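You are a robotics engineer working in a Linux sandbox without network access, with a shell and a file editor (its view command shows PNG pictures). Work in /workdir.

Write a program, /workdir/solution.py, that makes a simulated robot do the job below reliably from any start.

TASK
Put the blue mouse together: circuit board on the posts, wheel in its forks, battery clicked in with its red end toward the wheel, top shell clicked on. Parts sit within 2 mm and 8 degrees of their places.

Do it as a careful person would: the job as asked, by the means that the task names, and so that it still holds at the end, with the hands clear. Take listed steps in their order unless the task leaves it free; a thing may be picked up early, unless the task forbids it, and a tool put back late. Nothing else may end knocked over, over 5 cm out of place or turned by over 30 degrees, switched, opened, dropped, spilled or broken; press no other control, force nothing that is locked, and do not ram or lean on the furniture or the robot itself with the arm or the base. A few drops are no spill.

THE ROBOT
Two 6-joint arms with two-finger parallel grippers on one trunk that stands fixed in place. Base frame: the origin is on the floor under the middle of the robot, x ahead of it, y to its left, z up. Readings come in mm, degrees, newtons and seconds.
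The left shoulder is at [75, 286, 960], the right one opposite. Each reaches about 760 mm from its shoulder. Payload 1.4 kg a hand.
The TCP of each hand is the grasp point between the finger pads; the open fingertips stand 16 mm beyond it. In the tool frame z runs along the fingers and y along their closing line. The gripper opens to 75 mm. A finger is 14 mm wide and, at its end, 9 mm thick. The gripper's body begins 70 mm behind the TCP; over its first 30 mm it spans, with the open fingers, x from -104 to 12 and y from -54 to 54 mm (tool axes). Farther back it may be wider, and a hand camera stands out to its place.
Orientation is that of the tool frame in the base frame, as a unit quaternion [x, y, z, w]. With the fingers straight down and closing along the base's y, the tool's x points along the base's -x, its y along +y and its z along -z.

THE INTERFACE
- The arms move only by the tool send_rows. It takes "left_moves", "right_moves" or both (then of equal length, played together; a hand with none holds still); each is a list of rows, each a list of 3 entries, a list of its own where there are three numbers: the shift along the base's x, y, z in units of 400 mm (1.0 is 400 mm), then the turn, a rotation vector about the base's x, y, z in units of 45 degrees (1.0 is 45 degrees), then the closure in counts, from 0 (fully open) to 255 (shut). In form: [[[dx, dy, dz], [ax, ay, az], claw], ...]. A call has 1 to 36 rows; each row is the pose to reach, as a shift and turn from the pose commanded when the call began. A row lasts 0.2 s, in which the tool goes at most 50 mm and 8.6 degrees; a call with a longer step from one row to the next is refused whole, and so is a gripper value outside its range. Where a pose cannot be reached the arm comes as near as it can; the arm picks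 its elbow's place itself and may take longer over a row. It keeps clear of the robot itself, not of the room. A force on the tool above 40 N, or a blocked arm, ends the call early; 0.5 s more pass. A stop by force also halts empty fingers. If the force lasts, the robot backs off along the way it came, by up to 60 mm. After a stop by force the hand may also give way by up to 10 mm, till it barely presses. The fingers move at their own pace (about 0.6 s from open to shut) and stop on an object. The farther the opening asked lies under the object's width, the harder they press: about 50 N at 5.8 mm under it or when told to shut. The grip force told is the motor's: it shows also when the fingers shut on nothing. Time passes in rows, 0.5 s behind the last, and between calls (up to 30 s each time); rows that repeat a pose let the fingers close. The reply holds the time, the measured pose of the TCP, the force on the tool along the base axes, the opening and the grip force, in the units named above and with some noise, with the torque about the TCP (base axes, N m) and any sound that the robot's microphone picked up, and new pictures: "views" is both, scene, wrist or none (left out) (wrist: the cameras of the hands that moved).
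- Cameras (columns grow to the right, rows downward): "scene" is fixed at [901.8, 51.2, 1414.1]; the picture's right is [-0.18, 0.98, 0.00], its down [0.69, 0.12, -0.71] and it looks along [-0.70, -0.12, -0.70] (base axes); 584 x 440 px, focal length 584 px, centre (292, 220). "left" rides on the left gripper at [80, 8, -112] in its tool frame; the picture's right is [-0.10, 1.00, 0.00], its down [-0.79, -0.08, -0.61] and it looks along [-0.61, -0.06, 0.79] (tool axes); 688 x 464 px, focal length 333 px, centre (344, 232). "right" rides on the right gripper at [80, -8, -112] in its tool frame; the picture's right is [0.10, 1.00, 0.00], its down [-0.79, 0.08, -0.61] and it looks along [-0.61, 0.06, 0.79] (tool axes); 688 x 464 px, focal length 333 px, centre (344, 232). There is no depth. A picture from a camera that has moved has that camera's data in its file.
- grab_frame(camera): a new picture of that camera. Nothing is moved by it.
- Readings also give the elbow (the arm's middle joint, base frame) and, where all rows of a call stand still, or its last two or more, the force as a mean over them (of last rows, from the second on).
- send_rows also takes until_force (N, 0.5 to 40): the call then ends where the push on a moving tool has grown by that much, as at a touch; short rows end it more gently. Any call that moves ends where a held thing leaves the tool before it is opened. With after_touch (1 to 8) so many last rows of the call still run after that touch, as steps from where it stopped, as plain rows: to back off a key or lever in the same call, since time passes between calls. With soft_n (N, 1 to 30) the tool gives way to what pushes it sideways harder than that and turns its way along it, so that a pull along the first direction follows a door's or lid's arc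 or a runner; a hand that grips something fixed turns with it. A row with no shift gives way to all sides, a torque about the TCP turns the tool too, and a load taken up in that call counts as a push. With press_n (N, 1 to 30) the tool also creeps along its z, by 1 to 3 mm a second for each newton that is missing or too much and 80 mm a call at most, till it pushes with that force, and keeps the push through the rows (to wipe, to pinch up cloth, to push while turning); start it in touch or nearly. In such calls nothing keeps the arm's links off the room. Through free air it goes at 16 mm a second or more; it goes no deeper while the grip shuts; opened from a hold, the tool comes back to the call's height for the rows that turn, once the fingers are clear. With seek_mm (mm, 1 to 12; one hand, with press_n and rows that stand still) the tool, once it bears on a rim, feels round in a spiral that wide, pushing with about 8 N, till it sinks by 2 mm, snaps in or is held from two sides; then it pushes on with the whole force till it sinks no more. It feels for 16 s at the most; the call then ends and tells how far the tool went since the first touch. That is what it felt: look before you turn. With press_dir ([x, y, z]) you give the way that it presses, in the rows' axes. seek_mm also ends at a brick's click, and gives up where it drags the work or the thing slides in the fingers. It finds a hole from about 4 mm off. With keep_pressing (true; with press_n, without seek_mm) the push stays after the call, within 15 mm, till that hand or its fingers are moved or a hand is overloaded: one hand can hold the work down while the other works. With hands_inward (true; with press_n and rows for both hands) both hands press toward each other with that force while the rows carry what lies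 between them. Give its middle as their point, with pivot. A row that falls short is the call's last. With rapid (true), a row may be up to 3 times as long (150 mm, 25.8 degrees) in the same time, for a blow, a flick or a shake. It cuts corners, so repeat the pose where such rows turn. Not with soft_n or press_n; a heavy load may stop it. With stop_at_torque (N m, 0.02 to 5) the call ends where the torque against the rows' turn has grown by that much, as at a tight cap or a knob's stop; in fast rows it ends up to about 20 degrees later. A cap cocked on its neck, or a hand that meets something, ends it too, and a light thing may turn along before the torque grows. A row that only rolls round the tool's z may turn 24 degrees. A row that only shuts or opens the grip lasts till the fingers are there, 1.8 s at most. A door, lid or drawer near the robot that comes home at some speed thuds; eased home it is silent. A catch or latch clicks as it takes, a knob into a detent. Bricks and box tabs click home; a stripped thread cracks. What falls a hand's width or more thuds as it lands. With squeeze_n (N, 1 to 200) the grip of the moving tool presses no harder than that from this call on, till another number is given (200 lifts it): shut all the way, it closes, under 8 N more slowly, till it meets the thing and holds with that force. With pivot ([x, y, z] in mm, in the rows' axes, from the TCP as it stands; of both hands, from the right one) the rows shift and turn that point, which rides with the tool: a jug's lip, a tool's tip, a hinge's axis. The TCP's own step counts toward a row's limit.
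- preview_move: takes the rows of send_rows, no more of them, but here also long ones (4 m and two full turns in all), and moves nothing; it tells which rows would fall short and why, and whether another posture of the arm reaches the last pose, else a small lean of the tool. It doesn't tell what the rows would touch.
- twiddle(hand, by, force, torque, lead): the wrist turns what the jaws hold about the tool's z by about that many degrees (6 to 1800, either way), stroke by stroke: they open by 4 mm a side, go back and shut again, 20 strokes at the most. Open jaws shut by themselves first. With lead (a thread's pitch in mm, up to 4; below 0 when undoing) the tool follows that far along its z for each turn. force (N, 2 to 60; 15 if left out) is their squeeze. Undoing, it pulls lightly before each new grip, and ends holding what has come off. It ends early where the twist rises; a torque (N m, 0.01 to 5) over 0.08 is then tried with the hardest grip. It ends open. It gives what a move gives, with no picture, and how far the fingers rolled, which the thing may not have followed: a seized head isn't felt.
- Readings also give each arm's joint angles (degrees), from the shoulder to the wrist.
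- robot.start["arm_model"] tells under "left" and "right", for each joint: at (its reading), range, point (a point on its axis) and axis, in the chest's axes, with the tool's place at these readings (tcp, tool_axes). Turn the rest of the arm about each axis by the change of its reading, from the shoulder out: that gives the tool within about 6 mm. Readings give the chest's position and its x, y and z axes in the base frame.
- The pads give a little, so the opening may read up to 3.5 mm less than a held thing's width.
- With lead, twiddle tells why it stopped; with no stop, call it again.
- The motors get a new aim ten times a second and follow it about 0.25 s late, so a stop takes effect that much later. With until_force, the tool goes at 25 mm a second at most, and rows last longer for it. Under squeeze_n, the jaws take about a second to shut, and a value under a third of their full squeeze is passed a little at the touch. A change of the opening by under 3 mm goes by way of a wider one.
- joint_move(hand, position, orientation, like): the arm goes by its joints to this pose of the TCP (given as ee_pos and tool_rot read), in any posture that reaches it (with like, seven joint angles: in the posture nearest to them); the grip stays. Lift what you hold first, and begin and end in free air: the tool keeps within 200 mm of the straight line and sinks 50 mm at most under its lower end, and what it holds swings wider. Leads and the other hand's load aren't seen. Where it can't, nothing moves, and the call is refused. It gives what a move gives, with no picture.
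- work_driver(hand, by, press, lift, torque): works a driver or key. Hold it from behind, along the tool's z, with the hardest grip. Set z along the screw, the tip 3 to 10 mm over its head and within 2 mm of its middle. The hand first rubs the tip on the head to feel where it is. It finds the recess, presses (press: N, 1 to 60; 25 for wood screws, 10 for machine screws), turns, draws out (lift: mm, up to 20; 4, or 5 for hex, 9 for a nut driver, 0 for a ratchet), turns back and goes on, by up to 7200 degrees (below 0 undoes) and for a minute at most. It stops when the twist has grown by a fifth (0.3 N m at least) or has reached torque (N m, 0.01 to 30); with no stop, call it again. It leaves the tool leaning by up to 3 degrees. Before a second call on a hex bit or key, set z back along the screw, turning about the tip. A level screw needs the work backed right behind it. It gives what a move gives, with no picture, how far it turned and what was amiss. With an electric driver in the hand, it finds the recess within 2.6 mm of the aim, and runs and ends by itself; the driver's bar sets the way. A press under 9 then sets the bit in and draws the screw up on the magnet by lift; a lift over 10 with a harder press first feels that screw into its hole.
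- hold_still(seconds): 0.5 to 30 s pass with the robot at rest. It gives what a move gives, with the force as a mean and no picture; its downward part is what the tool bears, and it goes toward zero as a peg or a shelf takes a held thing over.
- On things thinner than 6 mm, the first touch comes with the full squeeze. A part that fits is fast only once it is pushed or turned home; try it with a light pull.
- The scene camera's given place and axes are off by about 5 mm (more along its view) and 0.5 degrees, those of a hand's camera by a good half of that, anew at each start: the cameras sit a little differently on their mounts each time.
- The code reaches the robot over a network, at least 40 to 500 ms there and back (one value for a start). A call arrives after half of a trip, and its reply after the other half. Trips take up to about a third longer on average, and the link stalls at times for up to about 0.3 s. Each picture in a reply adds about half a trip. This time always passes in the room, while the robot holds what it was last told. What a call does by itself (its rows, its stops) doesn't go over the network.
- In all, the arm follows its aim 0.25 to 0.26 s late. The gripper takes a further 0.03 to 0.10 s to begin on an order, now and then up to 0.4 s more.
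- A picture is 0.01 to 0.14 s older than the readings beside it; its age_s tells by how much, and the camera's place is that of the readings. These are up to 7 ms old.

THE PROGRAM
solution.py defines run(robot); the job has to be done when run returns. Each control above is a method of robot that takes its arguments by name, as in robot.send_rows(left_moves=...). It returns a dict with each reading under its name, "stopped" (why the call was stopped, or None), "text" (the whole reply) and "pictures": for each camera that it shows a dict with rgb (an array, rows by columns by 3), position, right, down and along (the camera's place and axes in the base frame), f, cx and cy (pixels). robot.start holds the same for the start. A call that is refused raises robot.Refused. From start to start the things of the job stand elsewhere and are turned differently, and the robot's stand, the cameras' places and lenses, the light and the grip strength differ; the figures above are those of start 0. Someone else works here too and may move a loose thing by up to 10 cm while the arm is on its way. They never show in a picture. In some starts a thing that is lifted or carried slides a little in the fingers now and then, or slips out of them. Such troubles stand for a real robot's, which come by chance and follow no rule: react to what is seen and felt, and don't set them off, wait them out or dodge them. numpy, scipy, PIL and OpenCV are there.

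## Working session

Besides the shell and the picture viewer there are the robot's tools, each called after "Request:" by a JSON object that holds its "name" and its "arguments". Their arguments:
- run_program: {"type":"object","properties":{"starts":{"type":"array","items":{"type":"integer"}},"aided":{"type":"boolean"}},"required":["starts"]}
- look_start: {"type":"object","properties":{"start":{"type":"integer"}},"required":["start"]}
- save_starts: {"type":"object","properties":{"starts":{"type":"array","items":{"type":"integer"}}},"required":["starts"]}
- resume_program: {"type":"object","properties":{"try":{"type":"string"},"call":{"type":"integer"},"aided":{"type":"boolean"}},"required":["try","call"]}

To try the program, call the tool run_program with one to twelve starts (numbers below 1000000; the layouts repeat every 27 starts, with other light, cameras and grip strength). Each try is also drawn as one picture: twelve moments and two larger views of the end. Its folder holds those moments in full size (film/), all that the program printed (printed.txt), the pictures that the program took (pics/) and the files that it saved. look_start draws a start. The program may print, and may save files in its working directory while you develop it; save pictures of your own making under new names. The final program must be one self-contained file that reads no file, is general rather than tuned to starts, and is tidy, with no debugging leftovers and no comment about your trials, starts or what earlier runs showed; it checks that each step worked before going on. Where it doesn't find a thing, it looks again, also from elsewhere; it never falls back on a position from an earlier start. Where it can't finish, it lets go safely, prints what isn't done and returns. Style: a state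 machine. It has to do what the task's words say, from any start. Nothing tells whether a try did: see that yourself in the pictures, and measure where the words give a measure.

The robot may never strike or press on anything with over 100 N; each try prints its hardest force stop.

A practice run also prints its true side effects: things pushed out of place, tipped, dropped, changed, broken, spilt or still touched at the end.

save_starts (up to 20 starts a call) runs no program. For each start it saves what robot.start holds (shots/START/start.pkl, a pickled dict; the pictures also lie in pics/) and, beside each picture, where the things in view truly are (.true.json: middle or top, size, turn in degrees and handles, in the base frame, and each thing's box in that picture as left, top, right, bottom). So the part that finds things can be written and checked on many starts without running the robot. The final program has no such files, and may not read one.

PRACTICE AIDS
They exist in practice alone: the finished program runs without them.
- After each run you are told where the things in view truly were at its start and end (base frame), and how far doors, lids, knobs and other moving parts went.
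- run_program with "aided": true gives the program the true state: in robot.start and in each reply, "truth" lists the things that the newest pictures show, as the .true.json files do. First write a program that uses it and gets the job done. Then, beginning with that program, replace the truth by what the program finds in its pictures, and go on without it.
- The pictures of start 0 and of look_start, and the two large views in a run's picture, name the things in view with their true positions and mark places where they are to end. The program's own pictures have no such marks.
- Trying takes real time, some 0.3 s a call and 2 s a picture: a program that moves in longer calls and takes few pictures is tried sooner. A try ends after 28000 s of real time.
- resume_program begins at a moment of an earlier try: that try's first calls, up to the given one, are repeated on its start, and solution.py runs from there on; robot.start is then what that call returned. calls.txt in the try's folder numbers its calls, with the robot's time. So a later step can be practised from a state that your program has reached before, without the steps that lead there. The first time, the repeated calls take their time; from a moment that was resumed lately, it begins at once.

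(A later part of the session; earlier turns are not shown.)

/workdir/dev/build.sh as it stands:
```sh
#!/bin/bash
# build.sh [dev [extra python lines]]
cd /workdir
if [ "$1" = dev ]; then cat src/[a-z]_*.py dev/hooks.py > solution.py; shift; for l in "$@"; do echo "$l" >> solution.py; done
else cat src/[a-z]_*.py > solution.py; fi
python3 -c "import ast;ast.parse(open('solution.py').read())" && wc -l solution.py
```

```bash
cd /workdir && cat src/d_*
```

```text
# ---------------------------------------------------------------- fitting models to pictures

BACKGROUND = np.array([165.0, 165.0, 155.0])


def spread_out(counts):
    """For groups of these sizes: each member's group, and its rank in the group."""
    group = np.repeat(np.arange(len(counts)), counts)
    return group, np.arange(len(group)) - (np.cumsum(counts) - counts)[group]


class Picture:
    """One camera picture. Its frame is the camera's pose: x right, y down, z along the view."""

    def __init__(self, data):
        self.rgb = np.ascontiguousarray(data["rgb"])
        self.smooth = cv2.GaussianBlur(self.rgb.astype(np.float32), (0, 0), 0.6)
        axes = np.c_[data["right"], data["down"], data["along"]]
        self.frame = pose(data["position"], Rotation.from_matrix(axes).as_matrix())
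        self.focal = float(data["f"])
        self.centre = np.array([data["cx"], data["cy"]], float) - 0.5
        self.size = np.array(self.rgb.shape[1::-1])

    def halved(self):
        small = copy.copy(self)
        vars(small).pop("slopes", None)
        small.smooth, small.balanced = cv2.pyrDown(self.smooth), cv2.pyrDown(self.balanced)
        small.focal, small.centre, small.size = self.focal / 2, self.centre / 2, (self.size + 1) // 2
        return small

    def balanced(self):
        """The picture without its colour cast."""
        colours = self.smooth[::2, ::2].reshape(-1, 3)
        brightness = colours.sum(1)
        white = np.median(colours[(brightness >= np.percentile(brightness, 60)) & (colours.max(1) < 250)
                                  | (brightness <= np.percentile(brightness, 1))], axis=0) + 1
        return self.smooth * (white.mean() / white)

    def slopes(self):
        soft = cv2.GaussianBlur(self.smooth, (0, 0), 1.0)
        return np.pad(np.dstack(np.gradient(soft, axis=(1, 0))), ((100, 100), (100, 100), (0, 0)))

    def pyramid(self, pixels):
        """Ever finer copies of the picture, from one in which this span is at most 100 pixels."""
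        return (self.halved.pyramid(pixels / 2) if pixels > 100 else []) + [self]

    def project(self, points):
        """Pixels of points that are given in the camera's axes."""
        return points[..., :2] / np.maximum(points[..., 2:], 1.0) * self.focal + self.centre

    def ray(self, pixels):
        flat = (np.asarray(pixels, float) - self.centre) / self.focal
        return np.concatenate([flat, np.ones(flat.shape[:-1] + (1,))], -1)

    def contains(self, pixels, margin=2):
        return ((pixels > margin) & (pixels < self.size - 1 - margin)).all(-1)

    def read(self, pixels):
        grid = np.float32(pixels).reshape(len(pixels), -1, 2)
        found = cv2.remap(self.smooth, grid, None, cv2.INTER_LINEAR, borderMode=cv2.BORDER_REPLICATE)
        return found.reshape(pixels.shape[:-1] + (3,))


class Drawing:
    """What a picture should show of some models, each at a pose in the camera's axes."""

    def __init__(self, picture, placed):
        self.picture = picture
        up = picture.frame[2, :3]
        corners, normals, colours, owners = [], [], [], []
        for index, (model, frame) in enumerate(placed):
            points = apply(frame, model.points)[model.faces]
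            normal = model.normals @ frame[:3, :3].T
            shown = ((points[:, 0] * normal).sum(1) < 0) & (points[:, :, 2].min(1) > 5)
            light = 0.6 + 0.4 * np.clip(normal[shown] @ up, 0, 1)
            corners.append(points[shown])
            normals.append(normal[shown])
            colours.append(model.colours[shown] * light[:, None])
            owners.append(np.full(shown.sum(), index))
        corners, self.normals = np.concatenate(corners), np.concatenate(normals)
        self.colours = np.vstack(colours + [BACKGROUND])
        self.owners = np.concatenate(owners + [[-1]])
        self.offsets = (corners[:, 0] * self.normals).sum(1)
        self.flat = picture.project(corners)
        self.sides = np.roll(self.flat, 1, axis=1) - self.flat
        self.low, self.high = self.flat.min(1), self.flat.max(1)

    def cast(self, pixels):
        """The nearest face at each pixel (-1 for none) and its depth."""
        order = np.argsort(pixels[:, 1])
        first, last = np.searchsorted(pixels[order, 1], [self.low[:, 1], self.high[:, 1]])
        face, rank = spread_out(last - first)
        row = order[first[face] + rank]
        near = (pixels[row, 0] >= self.low[face, 0]) & (pixels[row, 0] <= self.high[face, 0])
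        row, face = row[near], face[near]
        a, b = self.flat[face] - pixels[row, None], self.sides[face]
        inside = (a[..., 0] * b[..., 1] >= a[..., 1] * b[..., 0]).all(1)
        row, face = row[inside], face[inside]
        depth = self.offsets[face] / (self.picture.ray(pixels[row]) * self.normals[face]).sum(1)
        order = np.argsort(-depth)
        faces, depths = np.full(len(pixels), -1), np.full(len(pixels), np.inf)
        faces[row[order]], depths[row[order]] = face[order], depth[order]
        return faces, depths

    def likeness(self):
        """How well the tints of the first model agree with the picture's, up to 1."""
        own = self.owners[:-1] == 0
        spans = np.linspace(self.low[own].min(0), self.high[own].max(0), 30)
        pixels = np.stack(np.meshgrid(*spans.T), -1).reshape(-1, 2)
        faces = self.cast(pixels)[0]
        shown = (self.owners[faces] == 0) & self.picture.contains(pixels)
        columns, rows = np.round(pixels[shown]).astype(int).T
        colours = np.array([self.picture.balanced[rows, columns], self.colours[faces[shown]]])
        brightness = colours.mean(2, keepdims=True)
        tints = (colours - brightness) / (brightness + 12)
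        seen, wanted = unit((tints / np.sqrt((tints ** 2).sum(2, keepdims=True) + 0.1)).reshape(2, tints[0].size))
        return seen @ wanted


class Edges:
    """Points on a model's visible edges, with the colour step that each should show."""

    def __init__(self, picture, model, frame, others=(), spacing=2.5, least=10.0):
        points = apply(frame, model.points)
        facing = ((points[model.faces[:, 0]] * (model.normals @ frame[:3, :3].T)).sum(1) < 0)[model.sides]
        ends = model.edges[(facing[:, 0] != facing[:, 1]) | (facing[:, 0] & model.sharp)]
        is_seam = np.r_[np.zeros(len(ends), bool), np.ones(len(model.lines), bool)]
        ends = np.vstack([ends, model.lines])
        flat = picture.project(points)
        along = flat[ends[:, 1]] - flat[ends[:, 0]]
        length = np.minimum(np.linalg.norm(along, axis=1), 1000) * (points[ends, 2].min(1) > 5)
        counts = np.diff(np.round(np.r_[0, np.cumsum(length)] / spacing)).astype(int)
        edge, rank = spread_out(counts)
        share = (rank + 0.5) / counts[edge]
        ends, is_seam = ends[edge], is_seam[edge]
        own = model.points[ends[:, 0]] * (1 - share[:, None]) + model.points[ends[:, 1]] * share[:, None]
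        seen = apply(frame, own)
        pixels = picture.project(seen)
        normals = unit(along[edge][:, ::-1] * (-1, 1))
        drawing = Drawing(picture, [(model, frame), *others])
        behind, depth_behind = drawing.cast(pixels - 0.35 * normals)
        ahead, depth_ahead = drawing.cast(pixels + 0.35 * normals)
        step = drawing.colours[ahead] - drawing.colours[behind]
        step[is_seam] = -0.5 * drawing.colours[ahead[is_seam]]
        contrast = np.linalg.norm(step, axis=1)
        slack = np.where(is_seam, 1.5, 0.4)
        keep = picture.contains(pixels) & (contrast > least) & (
            np.maximum(depth_behind, depth_ahead) > seen[:, 2] - slack)
        self.points, self.pixels, self.normals, self.is_seam = own[keep], pixels[keep], normals[keep], is_seam[keep]
        self.contrast, step = contrast[keep], step[keep]
        self.brightness = (drawing.colours[ahead] + drawing.colours[behind])[keep].mean(1) / 2
        tint = step - step.mean(1, keepdims=True)
        tinted = np.clip((np.linalg.norm(tint, axis=1, keepdims=True) - 15) / 25, 0, 1) * ~self.is_seam[:, None]
        self.step = unit(step - 0.75 * tinted * (step - tint))
        self.picture, self.drawing = picture, drawing

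    def __len__(self):
        return len(self.points)

    def scan(self, reach):
        """Measures how well the expected step shows across each edge point, every half pixel."""
        steps = np.arange(-reach - 1.5, reach + 1.6, 0.5)
        across = self.pixels[:, None] + steps[None, :, None] * self.normals[:, None]
        side = self.normals[:, None, ::-1] * (-1, 1)
        colours = sum(self.picture.read(across + k * side) for k in (-1, 0, 1)) / 3
        level = (colours * self.step[:, None]).sum(2)
        slope = level[:, 4:-2] - level[:, 2:-4]
        ridge = level[:, 3:-3] - np.maximum(level[:, :-6], level[:, 6:])
        self.response = np.maximum(np.where(self.is_seam[:, None], ridge, slope), 0)
        self.steps = steps[3:-3]
        left, mid, right = self.response[:, :-2], self.response[:, 1:-1], self.response[:, 2:]
        is_peak = (mid > left) & (mid >= right)
        self.peaks = self.steps[1:-1] + 0.25 * (right - left) / np.maximum(2 * mid - left - right, 1e-6) * is_peak
        light = np.clip(colours[:, 4:-4].mean(2) / self.brightness[:, None], 0.25, 1)
        expected = 2.0 * np.sqrt(light) + 0.08 * self.contrast[:, None] * light
        self.strength = is_peak * mid ** 2 / (mid ** 2 + expected ** 2)

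    def match(self, offsets, spread):
        """For each point, moved by its offset: the miss to the best peak nearby, and a weight."""
        misses = self.peaks - offsets[:, None]
        merit = self.strength ** 2 / (1 + (misses / spread) ** 2) ** 2
        rows, best = np.arange(len(self)), merit.argmax(1)
        return misses[rows, best], merit[rows, best]

    def linearise(self, frame):
        """Each point's offset across its edge at this pose, and how a nudge changes that."""
        seen = apply(frame, self.points)
        pixels = self.picture.project(seen)
        pull = np.c_[self.normals * self.picture.focal,
                     -((pixels - self.picture.centre) * self.normals).sum(1)] / seen[:, 2:]
        pull = pull @ frame[:3, :3]
        return ((pixels - self.pixels) * self.normals).sum(1), np.c_[pull, np.cross(self.points, pull)]


class Fit:
    """A model's pose in a camera's axes, a score for how well it matches, and the pose's information."""

    def __init__(self, frame, score, information, count):
        self.frame, self.score, self.information, self.count = frame, score, information, count


EDGE_NOISE = 1.0


def refine(picture, model, frame, others=(), reaches=(6, 3, 2), prior=None, spacing=2.5):
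    """Moves a model from a near pose onto its edges. The prior is (pose, information matrix)."""
    anchor, firmness = prior or (frame, np.diag([1 / 20 ** 2] * 3 + [1 / 0.2 ** 2] * 3))
    for reach in reaches:
        edges = Edges(picture, model, frame, others, spacing)
        if len(edges) < 12:
            return Fit(frame, 0.0, np.zeros((6, 6)), 0)
        edges.scan(reach + 1)
        for spread in np.geomspace(0.6 * reach, max(0.2 * reach, 0.7), 6):
            offsets, slopes = edges.linearise(frame)
            misses, weights = edges.match(offsets, spread)
            weighted = slopes.T * weights / EDGE_NOISE ** 2
            information = weighted @ slopes
            frame = nudge(frame, np.linalg.solve(information + firmness,
                                                 weighted @ misses + firmness @ difference(frame, anchor)))
    weights = edges.match(edges.linearise(frame)[0], 1.2)[1]
    importance = np.minimum(edges.contrast, 60)
    score = weights @ importance / importance.sum() / model.clarity
    if model.likeness:
        score *= np.clip(1 - 4 * (model.likeness - edges.drawing.likeness()), 0.1, 1)
    return Fit(frame, float(score), information, len(edges))


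def slide(picture, model, frame, others=(), reach=30, least=30.0):
    """Shifts a model across the picture to where its edges show best; gives the pose and a score."""
    edges = Edges(picture, model, frame, others, least=least)
    if len(edges) < 8:
        return frame, 0.0
    total = np.zeros((2 * reach + 1, 2 * reach + 1), np.float32)
    solid = ~edges.is_seam
    wanted = np.float32(edges.normals[:, :, None] * edges.step[:, None]).reshape(-1, 6)
    for (u, v), want, contrast in zip(np.round(edges.pixels[solid]).astype(int) + 100, wanted[solid],
                                      edges.contrast[solid]):
        found = picture.slopes[v - reach:v + reach + 1, u - reach:u + reach + 1] @ want
        total += found / (np.abs(found) + 0.06 * contrast + 1)
    v, u = np.unravel_index(total.argmax(), total.shape)
    middle = picture.project(frame[:3, 3])
    before, after = unit(picture.ray([middle, middle + (u - reach, v - reach)]))
    return pose(rot=turn(np.cross(before, after))) @ frame, float(total.max() / max(solid.sum(), 1))
```

View /workdir/runs/029_start109/fits2.jpg

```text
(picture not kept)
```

```bash
cd /workdir && diff dev/keep/src_028/g_sight.py src/g_sight.py; diff <(grep -n "BASE_SLACK" dev/keep/src_028/*.py | cut -d: -f3-) <(grep -n "BASE_SLACK" src/*.py | cut -d: -f3-); dev/build.sh dev
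```

```text
39a40
>         levels = self.picture.pyramid(self.model.length * self.picture.focal / depth)
42d42
<             levels = self.picture.pyramid(self.model.length * self.picture.focal / depth)
44a45,48
>         for corner in itertools.product((-1.3, 1.3), repeat=3):
>             if self.score < CLEAR - 0.1 and blur > 1:
>                 start = nudge(self.guess, np.linalg.cholesky(self.doubt)[:, :3] @ corner)
>                 self.settle(slide(levels[-2:][0], self.model, start, self.others, 6)[0], levels[-2:])
114,116c118,121
<     for leans in ([(0, 0)], circle(22 * DEG, 6))[:1 + (lean > 10)]:
<         starts = [view @ pose(place, turn(np.r_[axis, 0]) @ turn(yaw * Z)) @ pose(-part.patch)
<                   for axis in leans for yaw in np.arange(0, 360, 12) * DEG]
---
>     slants = np.outer((22, 44, 64, 80), Y) * DEG if part is WHEEL else at_height(circle(22 * DEG, 6), 0)
>     for leans in ([0 * Z], slants)[:1 + (lean > 10)]:
>         starts = [view @ pose(place, turn(yaw * Z) @ turn(slant)) @ pose(-part.patch)
>                   for slant in leans for yaw in np.arange(0, 360, 12) * DEG]
1,4c1,4
< BASE_SLACK = BASE.spreads((4, 4, 0), (0, 0, 4))
<         if not work.spot(BASE, 0, BASE_SLACK):
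<             elif not work.spot(BASE, 0, BASE_SLACK):
<             if not work.spot(BASE, BASE.spreads((0.7, 0.7, 0.3), (0, 0, 0.7)), BASE_SLACK):
---
> BASE_SLACKS = BASE.spreads((4, 4, 0), (0, 0, 4)), BASE.spreads(5, (2, 2, 4))
>         if not work.spot(BASE, 0, *BASE_SLACKS):
>             elif not work.spot(BASE, 0, *BASE_SLACKS):
>             if not work.spot(BASE, BASE.spreads((0.7, 0.7, 0.3), (0, 0, 0.7)), *BASE_SLACKS):
2020 solution.py
```

Request:
{"name": "run_program", "arguments": {"starts": [109,123,124,125,126,127,128,129,130,131,132,133]}}

```text
start 109: the program ran to its end; ended at 373 s after 221 calls; force stops 0; side effects: none; picture: runs/034_start109/film.png
truly, at the start (base frame, mm): mouse circuit board middle [459.0, 96.0, 777.0], turned -155.0 degrees; orange scroll wheel middle [456.0, 18.0, 777.0], turned -45.0 degrees; mouse battery middle [531.0, -107.0, 771.0], turned -45.0 degrees; blue top shell middle [576.0, -152.0, 778.0], turned -45.0 degrees; near right cooler screw middle [226.0, 536.0, 800.0], turned to 0.0 degrees (shut 0.0, open 1080.0); cooler fan middle [224.0, 589.0, 822.0], turned to -0.0 degrees (shut 0.0, open 360.0); monitor plug middle [349.0, 465.0, 767.0], turned 34.0 degrees; far right cooler screw middle [277.0, 592.0, 800.0], turned to 0.0 degrees (shut 0.0, open 1080.0); processor cooler middle [224.0, 589.0, 802.0], turned -42.0 degrees; green screwdriver middle [368.0, 386.0, 771.0], turned 43.0 degrees; fan lead middle [292.0, 613.0, 810.0]; processor socket lever middle [229.0, 569.0, 778.0], turned to -0.0 degrees (shut 0.0, open 120.0); fan plug middle [311.0, 590.0, 779.0], turned -42.0 degrees; fitted mainboard middle [244.0, 623.0, 788.0], turned -42.0 degrees; far right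 mainboard screw middle [383.0, 616.0, 774.0], turned to 1080.0 degrees (shut 0.0, open 1080.0); mains connector middle [441.0, 565.0, 769.0], turned 45.0 degrees
truly, at the end (base frame, mm): mouse circuit board middle [498.0, -39.0, 779.0], turned -45.0 degrees; orange scroll wheel middle [501.0, -35.0, 785.0], turned -45.0 degrees; mouse battery middle [462.0, -74.0, 774.0], turned -45.0 degrees; blue top shell middle [478.0, -59.0, 786.0], turned -46.0 degrees; green screwdriver middle [368.0, 386.0, 771.0], turned 43.0 degrees; eraser middle [460.0, 344.0, 764.0], turned -43.0 degrees; yellow screwdriver middle [377.0, 234.0, 766.0], turned 129.0 degrees; smartphone middle [457.0, 254.0, 764.0], turned -55.0 degrees; keypad phone middle [482.0, 407.0, 766.0], turned -58.0 degrees; wired mouse middle [532.0, 346.0, 779.0], turned -57.0 degrees; memory stick middle [609.0, 274.0, 823.0], turned -130.0 degrees; memory stick middle [624.0, 290.0, 817.0], turned -124.0 degrees; memory stick middle [621.0, 276.0, 820.0], turned 51.0 degrees; memory stick middle [631.0, 298.0, 814.0], turned -124.0 degrees; 8 mm case screw middle [523.0, 122.0, 769.0], turned -135.0 degrees; memory stick middle [638.0, 306.0, 812.0], turned -124.0 degrees
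truly, parts that move: near right cooler screw turns from 0 (shut) to 1080 (open) degrees: 0 at the start, 0 to 0 on the way, 0 at the end; cooler fan turns from 0 (shut) to 360 (open) degrees: -0 at the start, -0 to -0 on the way, -0 at the end; far right cooler screw turns from 0 (shut) to 1080 (open) degrees: 0 at the start, 0 to 0 on the way, 0 at the end; processor socket lever turns from 0 (shut) to 120 (open) degrees: -0 at the start, -0 to -0 on the way, -0 at the end; far right mainboard screw turns from 0 (shut) to 1080 (open) degrees: 1080 at the start, 1080 to 1080 on the way, 1080 at the end; bench drawer slides from 0 (shut) to 300 (open) mm: 0 at the start, 0 to 0 on the way, 0 at the end
The mouse is put together.
END calls 221 t=373 cpu=44

start 123: the program ran to its end; ended at 311 s after 183 calls; force stops 0; side effects: none; picture: runs/034_start123/film.png
truly, at the start (base frame, mm): mouse circuit board middle [285.0, 63.0, 777.0], turned -68.0 degrees; orange scroll wheel middle [350.0, 124.0, 777.0], turned -45.0 degrees; mouse battery middle [425.0, -1.0, 771.0], turned -45.0 degrees; blue top shell middle [470.0, -46.0, 778.0], turned -45.0 degrees; mouse bottom shell middle [375.0, 50.0, 772.0], turned -45.0 degrees; shallow service tray middle [378.0, 46.0, 770.0], turned -45.0 degrees; 6 mm case screw middle [426.0, 238.0, 767.0], turned 163.0 degrees; 8 mm case screw middle [446.0, 215.0, 772.0], turned 153.0 degrees; 6 mm case screw middle [433.0, 233.0, 768.0], turned 48.0 degrees; yellow screwdriver middle [271.0, 340.0, 766.0], turned 129.0 degrees; 6 mm case screw middle [431.0, 248.0, 767.0], turned 51.0 degrees; screw tub middle [464.0, 226.0, 787.0], turned -45.0 degrees; 6 mm case screw middle [452.0, 227.0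, 767.0], turned 164.0 degrees; 8 mm case screw middle [456.0, 223.0, 770.0], turned 55.0 degrees; 6 mm case screw middle [450.0, 239.0, 767.0], turned 91.0 degrees; 8 mm case screw middle [467.0, 221.0, 773.0], turned 155.0 degrees
truly, at the end (base frame, mm): orange scroll wheel middle [397.0, 74.0, 785.0], turned -45.0 degrees; blue top shell middle [373.0, 51.0, 786.0], turned -45.0 degrees; yellow screwdriver middle [271.0, 340.0, 766.0], turned 129.0 degrees; green screwdriver middle [262.0, 492.0, 771.0], turned 43.0 degrees; smartphone middle [351.0, 360.0, 764.0], turned -55.0 degrees; eraser middle [353.0, 450.0, 764.0], turned -43.0 degrees; wired mouse middle [426.0, 452.0, 779.0], turned -57.0 degrees; memory stick middle [503.0, 380.0, 823.0], turned -130.0 degrees; keypad phone middle [376.0, 514.0, 766.0], turned -58.0 degrees; 6 mm case screw middle [452.0, 279.0, 767.0], turned 36.0 degrees; memory stick middle [515.0, 382.0, 820.0], turned 51.0 degrees; 6 mm case screw middle [445.0, 253.0, 767.0], turned -83.0 degrees; memory stick middle [518.0, 396.0, 817.0], turned -124.0 degrees; memory stick middle [533.0, 352.0, 827.0], turned 52.0 degrees; memory stick middle [525.0, 404.0, 814.0], turned -124.0 degrees; screw tub middle [464.0, 226.0, 787.0], turned -45.0 degrees
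truly, parts that move: bench drawer slides from 0 (shut) to 300 (open) mm: 0 at the start, 0 to 0 on the way, 0 at the end
The mouse is put together.
END calls 183 t=311 cpu=18

start 124: the program ran to its end; ended at 482 s after 292 calls; force stops 0; side effects: none; picture: runs/034_start124/film.png
truly, at the start (base frame, mm): mouse circuit board middle [310.0, 29.0, 778.0], turned 27.0 degrees; orange scroll wheel middle [386.0, 89.0, 777.0], turned -45.0 degrees; mouse battery middle [461.0, -36.0, 771.0], turned -45.0 degrees; blue top shell middle [506.0, -81.0, 778.0], turned -45.0 degrees; mouse bottom shell middle [410.0, 14.0, 772.0], turned -45.0 degrees; shallow service tray middle [414.0, 11.0, 770.0], turned -45.0 degrees; yellow screwdriver middle [307.0, 304.0, 766.0], turned 129.0 degrees; 8 mm case screw middle [491.0, 176.0, 773.0], turned -108.0 degrees; screw tub middle [499.0, 191.0, 787.0], turned -45.0 degrees; 6 mm case screw middle [487.0, 192.0, 767.0], turned 164.0 degrees; 6 mm case screw middle [485.0, 204.0, 767.0], turned 91.0 degrees; 8 mm case screw middle [491.0, 187.0, 770.0], turned 55.0 degrees; 8 mm case screw middle [502.0, 186.0, 773.0], turned 155.0 degrees; 6 mm case screw middle [491.0, 204.0, 768.0], turned -177.0 degrees; 5 mm case screw middle [512.0, 174.0, 768.0], turned 106.0 degrees; 6 mm case screw middle [508.0, 207.0, 772.0], turned 114.0 degrees
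truly, at the end (base frame, mm): mouse circuit board middle [427.0, 33.0, 779.0], turned -43.0 degrees; orange scroll wheel middle [431.0, 37.0, 785.0], turned -43.0 degrees; mouse battery middle [393.0, -3.0, 774.0], turned -43.0 degrees; blue top shell middle [408.0, 13.0, 786.0], turned -43.0 degrees; green screwdriver middle [297.0, 457.0, 771.0], turned 43.0 degrees; yellow screwdriver middle [307.0, 304.0, 766.0], turned 129.0 degrees; smartphone middle [387.0, 325.0, 764.0], turned -55.0 degrees; eraser middle [389.0, 415.0, 764.0], turned -43.0 degrees; keyboard receiver middle [216.0, 548.0, 789.0], turned 138.0 degrees; monitor plug middle [278.0, 535.0, 767.0], turned 34.0 degrees; keypad phone middle [411.0, 478.0, 766.0], turned -58.0 degrees; wired mouse middle [462.0, 417.0, 779.0], turned -57.0 degrees; memory stick middle [538.0, 345.0, 823.0], turned -130.0 degrees; memory stick middle [551.0, 346.0, 820.0], turned 51.0 degrees; memory stick middle [553.0, 361.0, 817.0], turned -124.0 degrees; memory stick middle [432.0, 552.0, 762.0], turned -101.0 degrees
truly, parts that move: bench drawer slides from 0 (shut) to 300 (open) mm: 0 at the start, 0 to 0 on the way, 0 at the end
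Setback with the circuit board: it has stopped 6 mm above its seat.
Setback with the circuit board: it has stopped 5 mm above its seat.
Setback with the circuit board: it has stopped 5 mm above its seat.
Setback with the circuit board: it has stopped 5 mm above its seat.
Setback with the circuit board: it has stopped 5 mm above its seat.
The mouse is put together.
END calls 292 t=482 cpu=49

start 125: the program ran to its end; ended at 361 s after 200 calls; force stops 0; side effects: none; picture: runs/034_start125/film.png
truly, at the start (base frame, mm): mouse circuit board middle [335.0, 260.0, 779.0], turned -23.0 degrees; orange scroll wheel middle [386.0, 159.0, 777.0], turned -45.0 degrees; mouse battery middle [461.0, 34.0, 771.0], turned -45.0 degrees; blue top shell middle [506.0, -10.0, 778.0], turned -45.0 degrees; yellow screwdriver middle [307.0, 375.0, 766.0], turned 129.0 degrees; 6 mm case screw middle [468.0, 258.0, 767.0], turned -123.0 degrees; 6 mm case screw middle [468.0, 268.0, 768.0], turned 48.0 degrees; 6 mm case screw middle [466.0, 283.0, 767.0], turned 51.0 degrees; 8 mm case screw middle [481.0, 250.0, 772.0], turned 153.0 degrees; 8 mm case screw middle [491.0, 246.0, 773.0], turned -108.0 degrees; 6 mm case screw middle [480.0, 256.0, 767.0], turned -33.0 degrees; screw tub middle [499.0, 262.0, 787.0], turned -45.0 degrees; 6 mm case screw middle [485.0, 274.0, 767.0], turned 91.0 degrees; 6 mm case screw middle [487.0, 263.0, 767.0], turned 164.0 degrees; mouse bottom shell middle [410.0, 85.0, 772.0], turned -45.0 degrees; 6 mm case screw middle [481.0, 288.0, 767.0], turned -83.0 degrees
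truly, at the end (base frame, mm): orange scroll wheel middle [437.0, 107.0, 785.0], turned -48.0 degrees; blue top shell middle [411.0, 84.0, 786.0], turned -47.0 degrees; yellow screwdriver middle [307.0, 375.0, 766.0], turned 129.0 degrees; green screwdriver middle [297.0, 528.0, 771.0], turned 43.0 degrees; smartphone middle [387.0, 395.0, 764.0], turned -55.0 degrees; eraser middle [389.0, 485.0, 764.0], turned -43.0 degrees; wired mouse middle [462.0, 487.0, 779.0], turned -57.0 degrees; memory stick middle [538.0, 415.0, 823.0], turned -130.0 degrees; keypad phone middle [411.0, 549.0, 766.0], turned -58.0 degrees; monitor plug middle [278.0, 606.0, 767.0], turned 34.0 degrees; screw tub middle [499.0, 262.0, 787.0], turned -45.0 degrees; memory stick middle [551.0, 417.0, 820.0], turned 51.0 degrees; memory stick middle [568.0, 388.0, 827.0], turned 52.0 degrees; memory stick middle [567.0, 448.0, 812.0], turned -124.0 degrees; memory stick middle [571.0, 454.0, 811.0], turned -124.0 degrees; memory stick middle [595.0, 369.0, 823.0], turned -130.0 degrees
truly, parts that move: bench drawer slides from 0 (shut) to 300 (open) mm: 0 at the start, 0 to 0 on the way, 0 at the end
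Setback with the top shell: there was no room for a finger beside it.
The mouse is put together.
END calls 200 t=361 cpu=18

start 126: the program ran to its end; ended at 303 s after 177 calls; force stops 0; side effects: none; picture: runs/034_start126/film.png
truly, at the start (base frame, mm): mouse circuit board middle [376.0, 88.0, 780.0], turned -143.0 degrees; orange scroll wheel middle [456.0, 159.0, 777.0], turned -45.0 degrees; mouse battery middle [531.0, 34.0, 771.0], turned -45.0 degrees; blue top shell middle [576.0, -10.0, 778.0], turned -45.0 degrees; mouse bottom shell middle [481.0, 85.0, 772.0], turned -45.0 degrees; shallow service tray middle [484.0, 82.0, 770.0], turned -45.0 degrees; yellow screwdriver middle [377.0, 375.0, 766.0], turned 129.0 degrees; 8 mm case screw middle [523.0, 263.0, 769.0], turned -135.0 degrees; 8 mm case screw middle [548.0, 224.0, 767.0], turned 60.0 degrees; 6 mm case screw middle [537.0, 283.0, 767.0], turned 51.0 degrees; 8 mm case screw middle [562.0, 246.0, 773.0], turned -108.0 degrees; screw tub middle [570.0, 262.0, 787.0], turned -45.0 degrees; 8 mm case screw middle [573.0, 256.0, 773.0], turned 155.0 degrees; bench drawer middle [463.0, 159.0, 661.0], slid to 0.0 (shut 0.0, open 300.0); smartphone middle [457.0, 395.0, 764.0], turned -55.0 degrees; 8 mm case screw middle [572.0, 271.0, 769.0], turned -70.0 degrees
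truly, at the end (base frame, mm): orange scroll wheel middle [507.0, 111.0, 785.0], turned -45.0 degrees; blue top shell middle [483.0, 87.0, 786.0], turned -45.0 degrees; green screwdriver middle [368.0, 528.0, 771.0], turned 43.0 degrees; yellow screwdriver middle [377.0, 375.0, 766.0], turned 129.0 degrees; smartphone middle [457.0, 395.0, 764.0], turned -55.0 degrees; eraser middle [459.0, 485.0, 764.0], turned -43.0 degrees; 8 mm case screw middle [523.0, 263.0, 769.0], turned -135.0 degrees; 6 mm case screw middle [537.0, 283.0, 767.0], turned 51.0 degrees; wired mouse middle [532.0, 487.0, 779.0], turned -57.0 degrees; keypad phone middle [482.0, 549.0, 766.0], turned -58.0 degrees; 6 mm case screw middle [558.0, 315.0, 767.0], turned 36.0 degrees; memory stick middle [609.0, 415.0, 823.0], turned -130.0 degrees; 8 mm case screw middle [562.0, 246.0, 773.0], turned -108.0 degrees; screw tub middle [570.0, 262.0, 787.0], turned -45.0 degrees; 6 mm case screw middle [576.0, 296.0, 767.0], turned 36.0 degrees; 8 mm case screw middle [548.0, 224.0, 767.0], turned 60.0 degrees
truly, parts that move: bench drawer slides from 0 (shut) to 300 (open) mm: 0 at the start, 0 to 0 on the way, 0 at the end
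The mouse is put together.
END calls 177 t=303 cpu=28

start 127: the program ran to its end; ended at 273 s after 188 calls; force stops 0; side effects: none; picture: runs/034_start127/film.png
truly, at the start (base frame, mm): mouse circuit board middle [230.0, 164.0, 776.0], turned -138.0 degrees; orange scroll wheel middle [315.0, 89.0, 777.0], turned -45.0 degrees; mouse battery middle [390.0, -36.0, 771.0], turned -45.0 degrees; blue top shell middle [435.0, -81.0, 778.0], turned -45.0 degrees; 6 mm case screw middle [397.0, 187.0, 767.0], turned -123.0 degrees; 6 mm case screw middle [382.0, 212.0, 767.0], turned 114.0 degrees; 6 mm case screw middle [391.0, 202.0, 767.0], turned 163.0 degrees; 8 mm case screw middle [411.0, 180.0, 772.0], turned 153.0 degrees; 6 mm case screw middle [400.0, 181.0, 767.0], turned 129.0 degrees; 8 mm case screw middle [409.0, 169.0, 768.0], turned 166.0 degrees; 8 mm case screw middle [420.0, 175.0, 773.0], turned -108.0 degrees; 6 mm case screw middle [406.0, 175.0, 768.0], turned -98.0 degrees; 6 mm case screw middle [398.0, 198.0, 768.0], turned 48.0 degrees; 6 mm case screw middle [409.0, 185.0, 767.0], turned -33.0 degrees; 6 mm case screw middle [395.0, 212.0, 767.0], turned 51.0 degrees; screw tub middle [428.0, 191.0, 787.0], turned -45.0 degrees
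truly, at the end (base frame, mm): orange scroll wheel middle [364.0, 38.0, 785.0], turned -45.0 degrees; blue top shell middle [339.0, 15.0, 786.0], turned -46.0 degrees; smartphone middle [316.0, 325.0, 764.0], turned -55.0 degrees; yellow screwdriver middle [236.0, 304.0, 766.0], turned 129.0 degrees; eraser middle [318.0, 414.0, 764.0], turned -43.0 degrees; green screwdriver middle [227.0, 457.0, 771.0], turned 43.0 degrees; wired mouse middle [391.0, 417.0, 779.0], turned -57.0 degrees; memory stick middle [468.0, 345.0, 823.0], turned -130.0 degrees; keypad phone middle [341.0, 478.0, 766.0], turned -58.0 degrees; memory stick middle [480.0, 346.0, 820.0], turned 51.0 degrees; memory stick middle [483.0, 361.0, 817.0], turned -124.0 degrees; memory stick middle [489.0, 369.0, 814.0], turned -124.0 degrees; memory stick middle [498.0, 317.0, 827.0], turned 52.0 degrees; monitor plug middle [207.0, 535.0, 767.0], turned 34.0 degrees; memory stick middle [497.0, 377.0, 812.0], turned -124.0 degrees; memory stick middle [501.0, 383.0, 811.0], turned -124.0 degrees
truly, parts that move: bench drawer slides from 0 (shut) to 300 (open) mm: 0 at the start, 0 to 0 on the way, 0 at the end
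Setback with the top shell: there was no room for a finger beside it.
The mouse is put together.
END calls 188 t=273 cpu=17

start 128: the program ran to its end; ended at 281 s after 187 calls; force stops 0; side effects: none; picture: runs/034_start128/film.png
truly, at the start (base frame, mm): mouse circuit board middle [342.0, 159.0, 778.0], turned -169.0 degrees; orange scroll wheel middle [386.0, 89.0, 777.0], turned -45.0 degrees; mouse battery middle [461.0, -36.0, 771.0], turned -45.0 degrees; blue top shell middle [506.0, -81.0, 778.0], turned -45.0 degrees; mouse bottom shell middle [410.0, 14.0, 772.0], turned -45.0 degrees; yellow screwdriver middle [307.0, 304.0, 766.0], turned 129.0 degrees; shallow service tray middle [414.0, 11.0, 770.0], turned -45.0 degrees; 8 mm case screw middle [482.0, 180.0, 772.0], turned 153.0 degrees; 6 mm case screw middle [469.0, 198.0, 768.0], turned 48.0 degrees; 8 mm case screw middle [491.0, 176.0, 773.0], turned -108.0 degrees; 6 mm case screw middle [466.0, 212.0, 767.0], turned 51.0 degrees; screw tub middle [499.0, 191.0, 787.0], turned -45.0 degrees; 6 mm case screw middle [487.0, 192.0, 767.0], turned 164.0 degrees; 6 mm case screw middle [485.0, 204.0, 767.0], turned 91.0 degrees; 6 mm case screw middle [481.0, 217.0, 767.0], turned -83.0 degrees; 8 mm case screw middle [502.0, 186.0, 773.0], turned 155.0 degrees
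truly, at the end (base frame, mm): mouse circuit board middle [431.0, 36.0, 779.0], turned -44.0 degrees; orange scroll wheel middle [435.0, 41.0, 785.0], turned -44.0 degrees; mouse battery middle [395.0, 1.0, 775.0], turned -45.0 degrees; blue top shell middle [411.0, 17.0, 786.0], turned -45.0 degrees; green screwdriver middle [297.0, 457.0, 771.0], turned 43.0 degrees; yellow screwdriver middle [307.0, 304.0, 766.0], turned 129.0 degrees; smartphone middle [387.0, 325.0, 764.0], turned -55.0 degrees; eraser middle [389.0, 415.0, 764.0], turned -43.0 degrees; keypad phone middle [411.0, 478.0, 766.0], turned -58.0 degrees; wired mouse middle [462.0, 417.0, 779.0], turned -57.0 degrees; memory stick middle [538.0, 345.0, 823.0], turned -130.0 degrees; memory stick middle [551.0, 346.0, 820.0], turned 51.0 degrees; memory stick middle [553.0, 361.0, 817.0], turned -124.0 degrees; memory stick middle [560.0, 369.0, 814.0], turned -124.0 degrees; memory stick middle [568.0, 317.0, 827.0], turned 52.0 degrees; memory stick middle [567.0, 377.0, 812.0], turned -124.0 degrees
truly, parts that move: bench drawer slides from 0 (shut) to 300 (open) mm: 0 at the start, 0 to 0 on the way, 0 at the end
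The mouse is put together.
END calls 187 t=280 cpu=17

start 129: the program ran to its end; ended at 261 s after 182 calls; force stops 0; side effects: none; picture: runs/034_start129/film.png
truly, at the start (base frame, mm): mouse circuit board middle [265.0, 168.0, 769.0], turned -65.0 degrees; orange scroll wheel middle [421.0, 124.0, 777.0], turned -45.0 degrees; mouse battery middle [496.0, -1.0, 771.0], turned -45.0 degrees; blue top shell middle [541.0, -46.0, 778.0], turned -45.0 degrees; yellow screwdriver middle [342.0, 340.0, 766.0], turned 129.0 degrees; 8 mm case screw middle [517.0, 215.0, 772.0], turned 153.0 degrees; 6 mm case screw middle [516.0, 220.0, 767.0], turned -33.0 degrees; 8 mm case screw middle [526.0, 211.0, 773.0], turned -108.0 degrees; 6 mm case screw middle [516.0, 252.0, 767.0], turned -83.0 degrees; mouse bottom shell middle [445.0, 49.0, 772.0], turned -45.0 degrees; 6 mm case screw middle [520.0, 239.0, 767.0], turned 91.0 degrees; smartphone middle [422.0, 360.0, 764.0], turned -55.0 degrees; screw tub middle [535.0, 226.0, 787.0], turned -45.0 degrees; 6 mm case screw middle [523.0, 227.0, 767.0], turned 164.0 degrees; 8 mm case screw middle [526.0, 222.0, 770.0], turned 55.0 degrees; 6 mm case screw middle [526.0, 239.0, 768.0], turned -177.0 degrees
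truly, at the end (base frame, mm): mouse circuit board middle [469.0, 70.0, 779.0], turned -45.0 degrees; orange scroll wheel middle [473.0, 74.0, 785.0], turned -45.0 degrees; mouse battery middle [433.0, 34.0, 774.0], turned -45.0 degrees; blue top shell middle [449.0, 50.0, 786.0], turned -45.0 degrees; green screwdriver middle [333.0, 492.0, 771.0], turned 43.0 degrees; yellow screwdriver middle [342.0, 340.0, 766.0], turned 129.0 degrees; smartphone middle [422.0, 360.0, 764.0], turned -55.0 degrees; screw tub middle [535.0, 226.0, 787.0], turned -45.0 degrees; mouse bottom shell middle [449.0, 50.0, 772.0], turned -45.0 degrees; shallow service tray middle [449.0, 46.0, 770.0], turned -45.0 degrees
truly, parts that move: bench drawer slides from 0 (shut) to 300 (open) mm: 0 at the start, 0 to 0 on the way, 0 at the end
Setback with the circuit board: it is not seen where it lay.
The mouse is put together.
END calls 182 t=261 cpu=18

start 130: the program ran to its end; ended at 349 s after 189 calls; force stops 0; side effects: none; picture: runs/034_start130/film.png
truly, at the start (base frame, mm): mouse circuit board middle [425.0, 272.0, 773.0], turned 26.0 degrees; orange scroll wheel middle [456.0, 230.0, 777.0], turned -45.0 degrees; mouse battery middle [531.0, 105.0, 771.0], turned -45.0 degrees; blue top shell middle [576.0, 60.0, 778.0], turned -45.0 degrees; yellow screwdriver middle [377.0, 446.0, 766.0], turned 129.0 degrees; smartphone middle [457.0, 466.0, 764.0], turned -55.0 degrees; 8 mm case screw middle [523.0, 334.0, 769.0], turned -135.0 degrees; 6 mm case screw middle [535.0, 312.0, 767.0], turned -145.0 degrees; 6 mm case screw middle [538.0, 329.0, 767.0], turned -123.0 degrees; 8 mm case screw middle [551.0, 310.0, 768.0], turned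 166.0 degrees; 8 mm case screw middle [553.0, 300.0, 767.0], turned -108.0 degrees; 8 mm case screw middle [548.0, 295.0, 767.0], turned 60.0 degrees; green screwdriver middle [368.0, 598.0, 771.0], turned 43.0 degrees; mouse bottom shell middle [481.0, 156.0, 772.0], turned -45.0 degrees; screw tub middle [570.0, 332.0, 787.0], turned -45.0 degrees; 5 mm case screw middle [562.0, 283.0, 767.0], turned 149.0 degrees
truly, at the end (base frame, mm): orange scroll wheel middle [506.0, 184.0, 785.0], turned -44.0 degrees; blue top shell middle [482.0, 161.0, 786.0], turned -45.0 degrees; yellow screwdriver middle [377.0, 446.0, 766.0], turned 129.0 degrees; smartphone middle [457.0, 466.0, 764.0], turned -55.0 degrees; 8 mm case screw middle [523.0, 334.0, 769.0], turned -135.0 degrees; 6 mm case screw middle [538.0, 329.0, 767.0], turned -123.0 degrees; 6 mm case screw middle [535.0, 312.0, 767.0], turned -145.0 degrees; 8 mm case screw middle [551.0, 310.0, 768.0], turned 166.0 degrees; 8 mm case screw middle [553.0, 300.0, 767.0], turned -108.0 degrees; 8 mm case screw middle [548.0, 295.0, 767.0], turned 60.0 degrees; mouse bottom shell middle [482.0, 161.0, 772.0], turned -46.0 degrees; screw tub middle [570.0, 332.0, 787.0], turned -45.0 degrees; shallow service tray middle [484.0, 152.0, 770.0], turned -45.0 degrees; 5 mm case screw middle [562.0, 283.0, 767.0], turned 149.0 degrees; bench drawer middle [463.0, 230.0, 661.0], slid to 0.0 (shut 0.0, open 300.0)
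truly, parts that move: bench drawer slides from 0 (shut) to 300 (open) mm: 0 at the start, 0 to 0 on the way, 0 at the end
The mouse is put together.
END calls 189 t=349 cpu=22

start 131: the program ran to its end; ended at 257 s after 175 calls; force stops 0; side effects: none; picture: runs/034_start131/film.png
truly, at the start (base frame, mm): mouse circuit board middle [317.0, 84.0, 769.0], turned -166.0 degrees; orange scroll wheel middle [456.0, 18.0, 777.0], turned -45.0 degrees; mouse battery middle [532.0, -107.0, 771.0], turned -45.0 degrees; blue top shell middle [576.0, -152.0, 778.0], turned -45.0 degrees; yellow screwdriver middle [377.0, 234.0, 766.0], turned 129.0 degrees; smartphone middle [457.0, 254.0, 764.0], turned -55.0 degrees; green screwdriver middle [368.0, 386.0, 771.0], turned 43.0 degrees; screw tub middle [570.0, 120.0, 787.0], turned -45.0 degrees; mouse bottom shell middle [481.0, -56.0, 772.0], turned -45.0 degrees; 6 mm case screw middle [562.0, 134.0, 768.0], turned -177.0 degrees; 8 mm case screw middle [573.0, 115.0, 773.0], turned 155.0 degrees; 6 mm case screw middle [568.0, 151.0, 767.0], turned 125.0 degrees; shallow service tray middle [484.0, -60.0, 770.0], turned -45.0 degrees; eraser middle [459.0, 344.0, 764.0], turned -43.0 degrees; 8 mm case screw middle [593.0, 132.0, 772.0], turned 160.0 degrees; memory stick middle [609.0, 274.0, 823.0], turned -130.0 degrees
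truly, at the end (base frame, mm): mouse circuit board middle [501.0, -35.0, 779.0], turned -45.0 degrees; orange scroll wheel middle [506.0, -31.0, 785.0], turned -45.0 degrees; mouse battery middle [466.0, -70.0, 775.0], turned -45.0 degrees; blue top shell middle [481.0, -55.0, 786.0], turned -45.0 degrees; green screwdriver middle [368.0, 386.0, 771.0], turned 43.0 degrees; keyboard receiver middle [286.0, 477.0, 789.0], turned 138.0 degrees; monitor plug middle [348.0, 465.0, 767.0], turned 34.0 degrees; eraser middle [459.0, 344.0, 764.0], turned -43.0 degrees; processor cooler middle [224.0, 589.0, 802.0], turned -42.0 degrees; yellow screwdriver middle [377.0, 234.0, 766.0], turned 129.0 degrees; smartphone middle [457.0, 254.0, 764.0], turned -55.0 degrees; keypad phone middle [482.0, 407.0, 766.0], turned -58.0 degrees; fitted mainboard middle [244.0, 623.0, 788.0], turned -42.0 degrees; wired mouse middle [532.0, 346.0, 779.0], turned -57.0 degrees; mains connector middle [440.0, 565.0, 769.0], turned 45.0 degrees; memory stick middle [503.0, 481.0, 762.0], turned -101.0 degrees
truly, parts that move: bench drawer slides from 0 (shut) to 300 (open) mm: 0 at the start, 0 to 0 on the way, 0 at the end
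The mouse is put together.
END calls 175 t=257 cpu=18

start 132: the program ran to its end; ended at 279 s after 186 calls; force stops 0; side effects: none; picture: runs/034_start132/film.png
truly, at the start (base frame, mm): mouse circuit board middle [253.0, 133.0, 769.0], turned -29.0 degrees; orange scroll wheel middle [350.0, 53.0, 777.0], turned -45.0 degrees; mouse battery middle [425.0, -72.0, 771.0], turned -45.0 degrees; blue top shell middle [470.0, -116.0, 778.0], turned -45.0 degrees; 8 mm case screw middle [417.0, 157.0, 769.0], turned -135.0 degrees; yellow screwdriver middle [271.0, 269.0, 766.0], turned 129.0 degrees; 6 mm case screw middle [418.0, 177.0, 767.0], turned 114.0 degrees; 6 mm case screw middle [429.0, 136.0, 767.0], turned -145.0 degrees; 6 mm case screw middle [426.0, 167.0, 767.0], turned 163.0 degrees; 6 mm case screw middle [432.0, 152.0, 767.0], turned -123.0 degrees; 6 mm case screw middle [433.0, 162.0, 768.0], turned 48.0 degrees; 6 mm case screw middle [436.0, 145.0, 767.0], turned 129.0 degrees; 6 mm case screw middle [431.0, 177.0, 767.0], turned 51.0 degrees; 8 mm case screw middle [446.0, 144.0, 772.0], turned 153.0 degrees; 6 mm case screw middle [438.0, 164.0, 767.0], turned 2.0 degrees; 8 mm case screw middle [445.0, 134.0, 768.0], turned 166.0 degrees
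truly, at the end (base frame, mm): mouse circuit board middle [394.0, 2.0, 779.0], turned -45.0 degrees; orange scroll wheel middle [399.0, 7.0, 785.0], turned -45.0 degrees; mouse battery middle [358.0, -34.0, 774.0], turned -45.0 degrees; blue top shell middle [374.0, -18.0, 786.0], turned -45.0 degrees; green screwdriver middle [262.0, 422.0, 771.0], turned 43.0 degrees; smartphone middle [351.0, 289.0, 764.0], turned -55.0 degrees; yellow screwdriver middle [271.0, 269.0, 766.0], turned 129.0 degrees; wired mouse middle [426.0, 381.0, 779.0], turned -57.0 degrees; memory stick middle [503.0, 309.0, 823.0], turned -130.0 degrees; memory stick middle [518.0, 325.0, 817.0], turned -124.0 degrees; memory stick middle [515.0, 311.0, 820.0], turned 51.0 degrees; memory stick middle [525.0, 334.0, 814.0], turned -124.0 degrees; memory stick middle [532.0, 342.0, 812.0], turned -124.0 degrees; 6 mm case screw middle [418.0, 177.0, 767.0], turned 114.0 degrees; 6 mm case screw middle [452.0, 209.0, 767.0], turned 36.0 degrees; 6 mm case screw middle [431.0, 177.0, 767.0], turned 51.0 degrees
Setback with the circuit board: it is not seen where it lay.
The mouse is put together.
END calls 186 t=279 cpu=20

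start 133: the program ran to its end; ended at 297 s after 191 calls; force stops 0; side effects: none; picture: runs/034_start133/film.png
truly, at the start (base frame, mm): mouse circuit board middle [275.0, 64.0, 778.0], turned -69.0 degrees; orange scroll wheel middle [386.0, 89.0, 777.0], turned -45.0 degrees; mouse battery middle [461.0, -36.0, 771.0], turned -45.0 degrees; blue top shell middle [506.0, -81.0, 778.0], turned -45.0 degrees; mouse bottom shell middle [410.0, 14.0, 772.0], turned -45.0 degrees; shallow service tray middle [414.0, 11.0, 770.0], turned -45.0 degrees; yellow screwdriver middle [307.0, 304.0, 766.0], turned 129.0 degrees; 8 mm case screw middle [482.0, 179.0, 772.0], turned 153.0 degrees; 6 mm case screw middle [469.0, 197.0, 768.0], turned 48.0 degrees; 6 mm case screw middle [466.0, 212.0, 767.0], turned 51.0 degrees; 8 mm case screw middle [491.0, 175.0, 773.0], turned -108.0 degrees; 6 mm case screw middle [480.0, 185.0, 767.0], turned -33.0 degrees; screw tub middle [499.0, 191.0, 787.0], turned -45.0 degrees; 6 mm case screw middle [487.0, 192.0, 767.0], turned 164.0 degrees; 6 mm case screw middle [485.0, 203.0, 767.0], turned 91.0 degrees; 5 mm case screw middle [497.0, 165.0, 767.0], turned -8.0 degrees
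truly, at the end (base frame, mm): mouse circuit board middle [427.0, 34.0, 779.0], turned -45.0 degrees; orange scroll wheel middle [431.0, 38.0, 785.0], turned -45.0 degrees; mouse battery middle [392.0, -1.0, 774.0], turned -45.0 degrees; blue top shell middle [407.0, 14.0, 786.0], turned -45.0 degrees; green screwdriver middle [298.0, 457.0, 771.0], turned 43.0 degrees; yellow screwdriver middle [307.0, 304.0, 766.0], turned 129.0 degrees; smartphone middle [387.0, 325.0, 764.0], turned -55.0 degrees; eraser middle [389.0, 414.0, 764.0], turned -43.0 degrees; keypad phone middle [412.0, 478.0, 766.0], turned -58.0 degrees; wired mouse middle [462.0, 416.0, 779.0], turned -57.0 degrees; memory stick middle [538.0, 344.0, 823.0], turned -130.0 degrees; memory stick middle [551.0, 346.0, 820.0], turned 51.0 degrees; memory stick middle [553.0, 361.0, 817.0], turned -124.0 degrees; memory stick middle [560.0, 369.0, 814.0], turned -124.0 degrees; memory stick middle [569.0, 317.0, 827.0], turned 51.0 degrees; memory stick middle [568.0, 377.0, 812.0], turned -124.0 degrees
truly, parts that move: bench drawer slides from 0 (shut) to 300 (open) mm: 0 at the start, 0 to 0 on the way, 0 at the end
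Setback with the circuit board: it has stopped 7 mm above its seat.
The mouse is put together.
END calls 191 t=297 cpu=24
```

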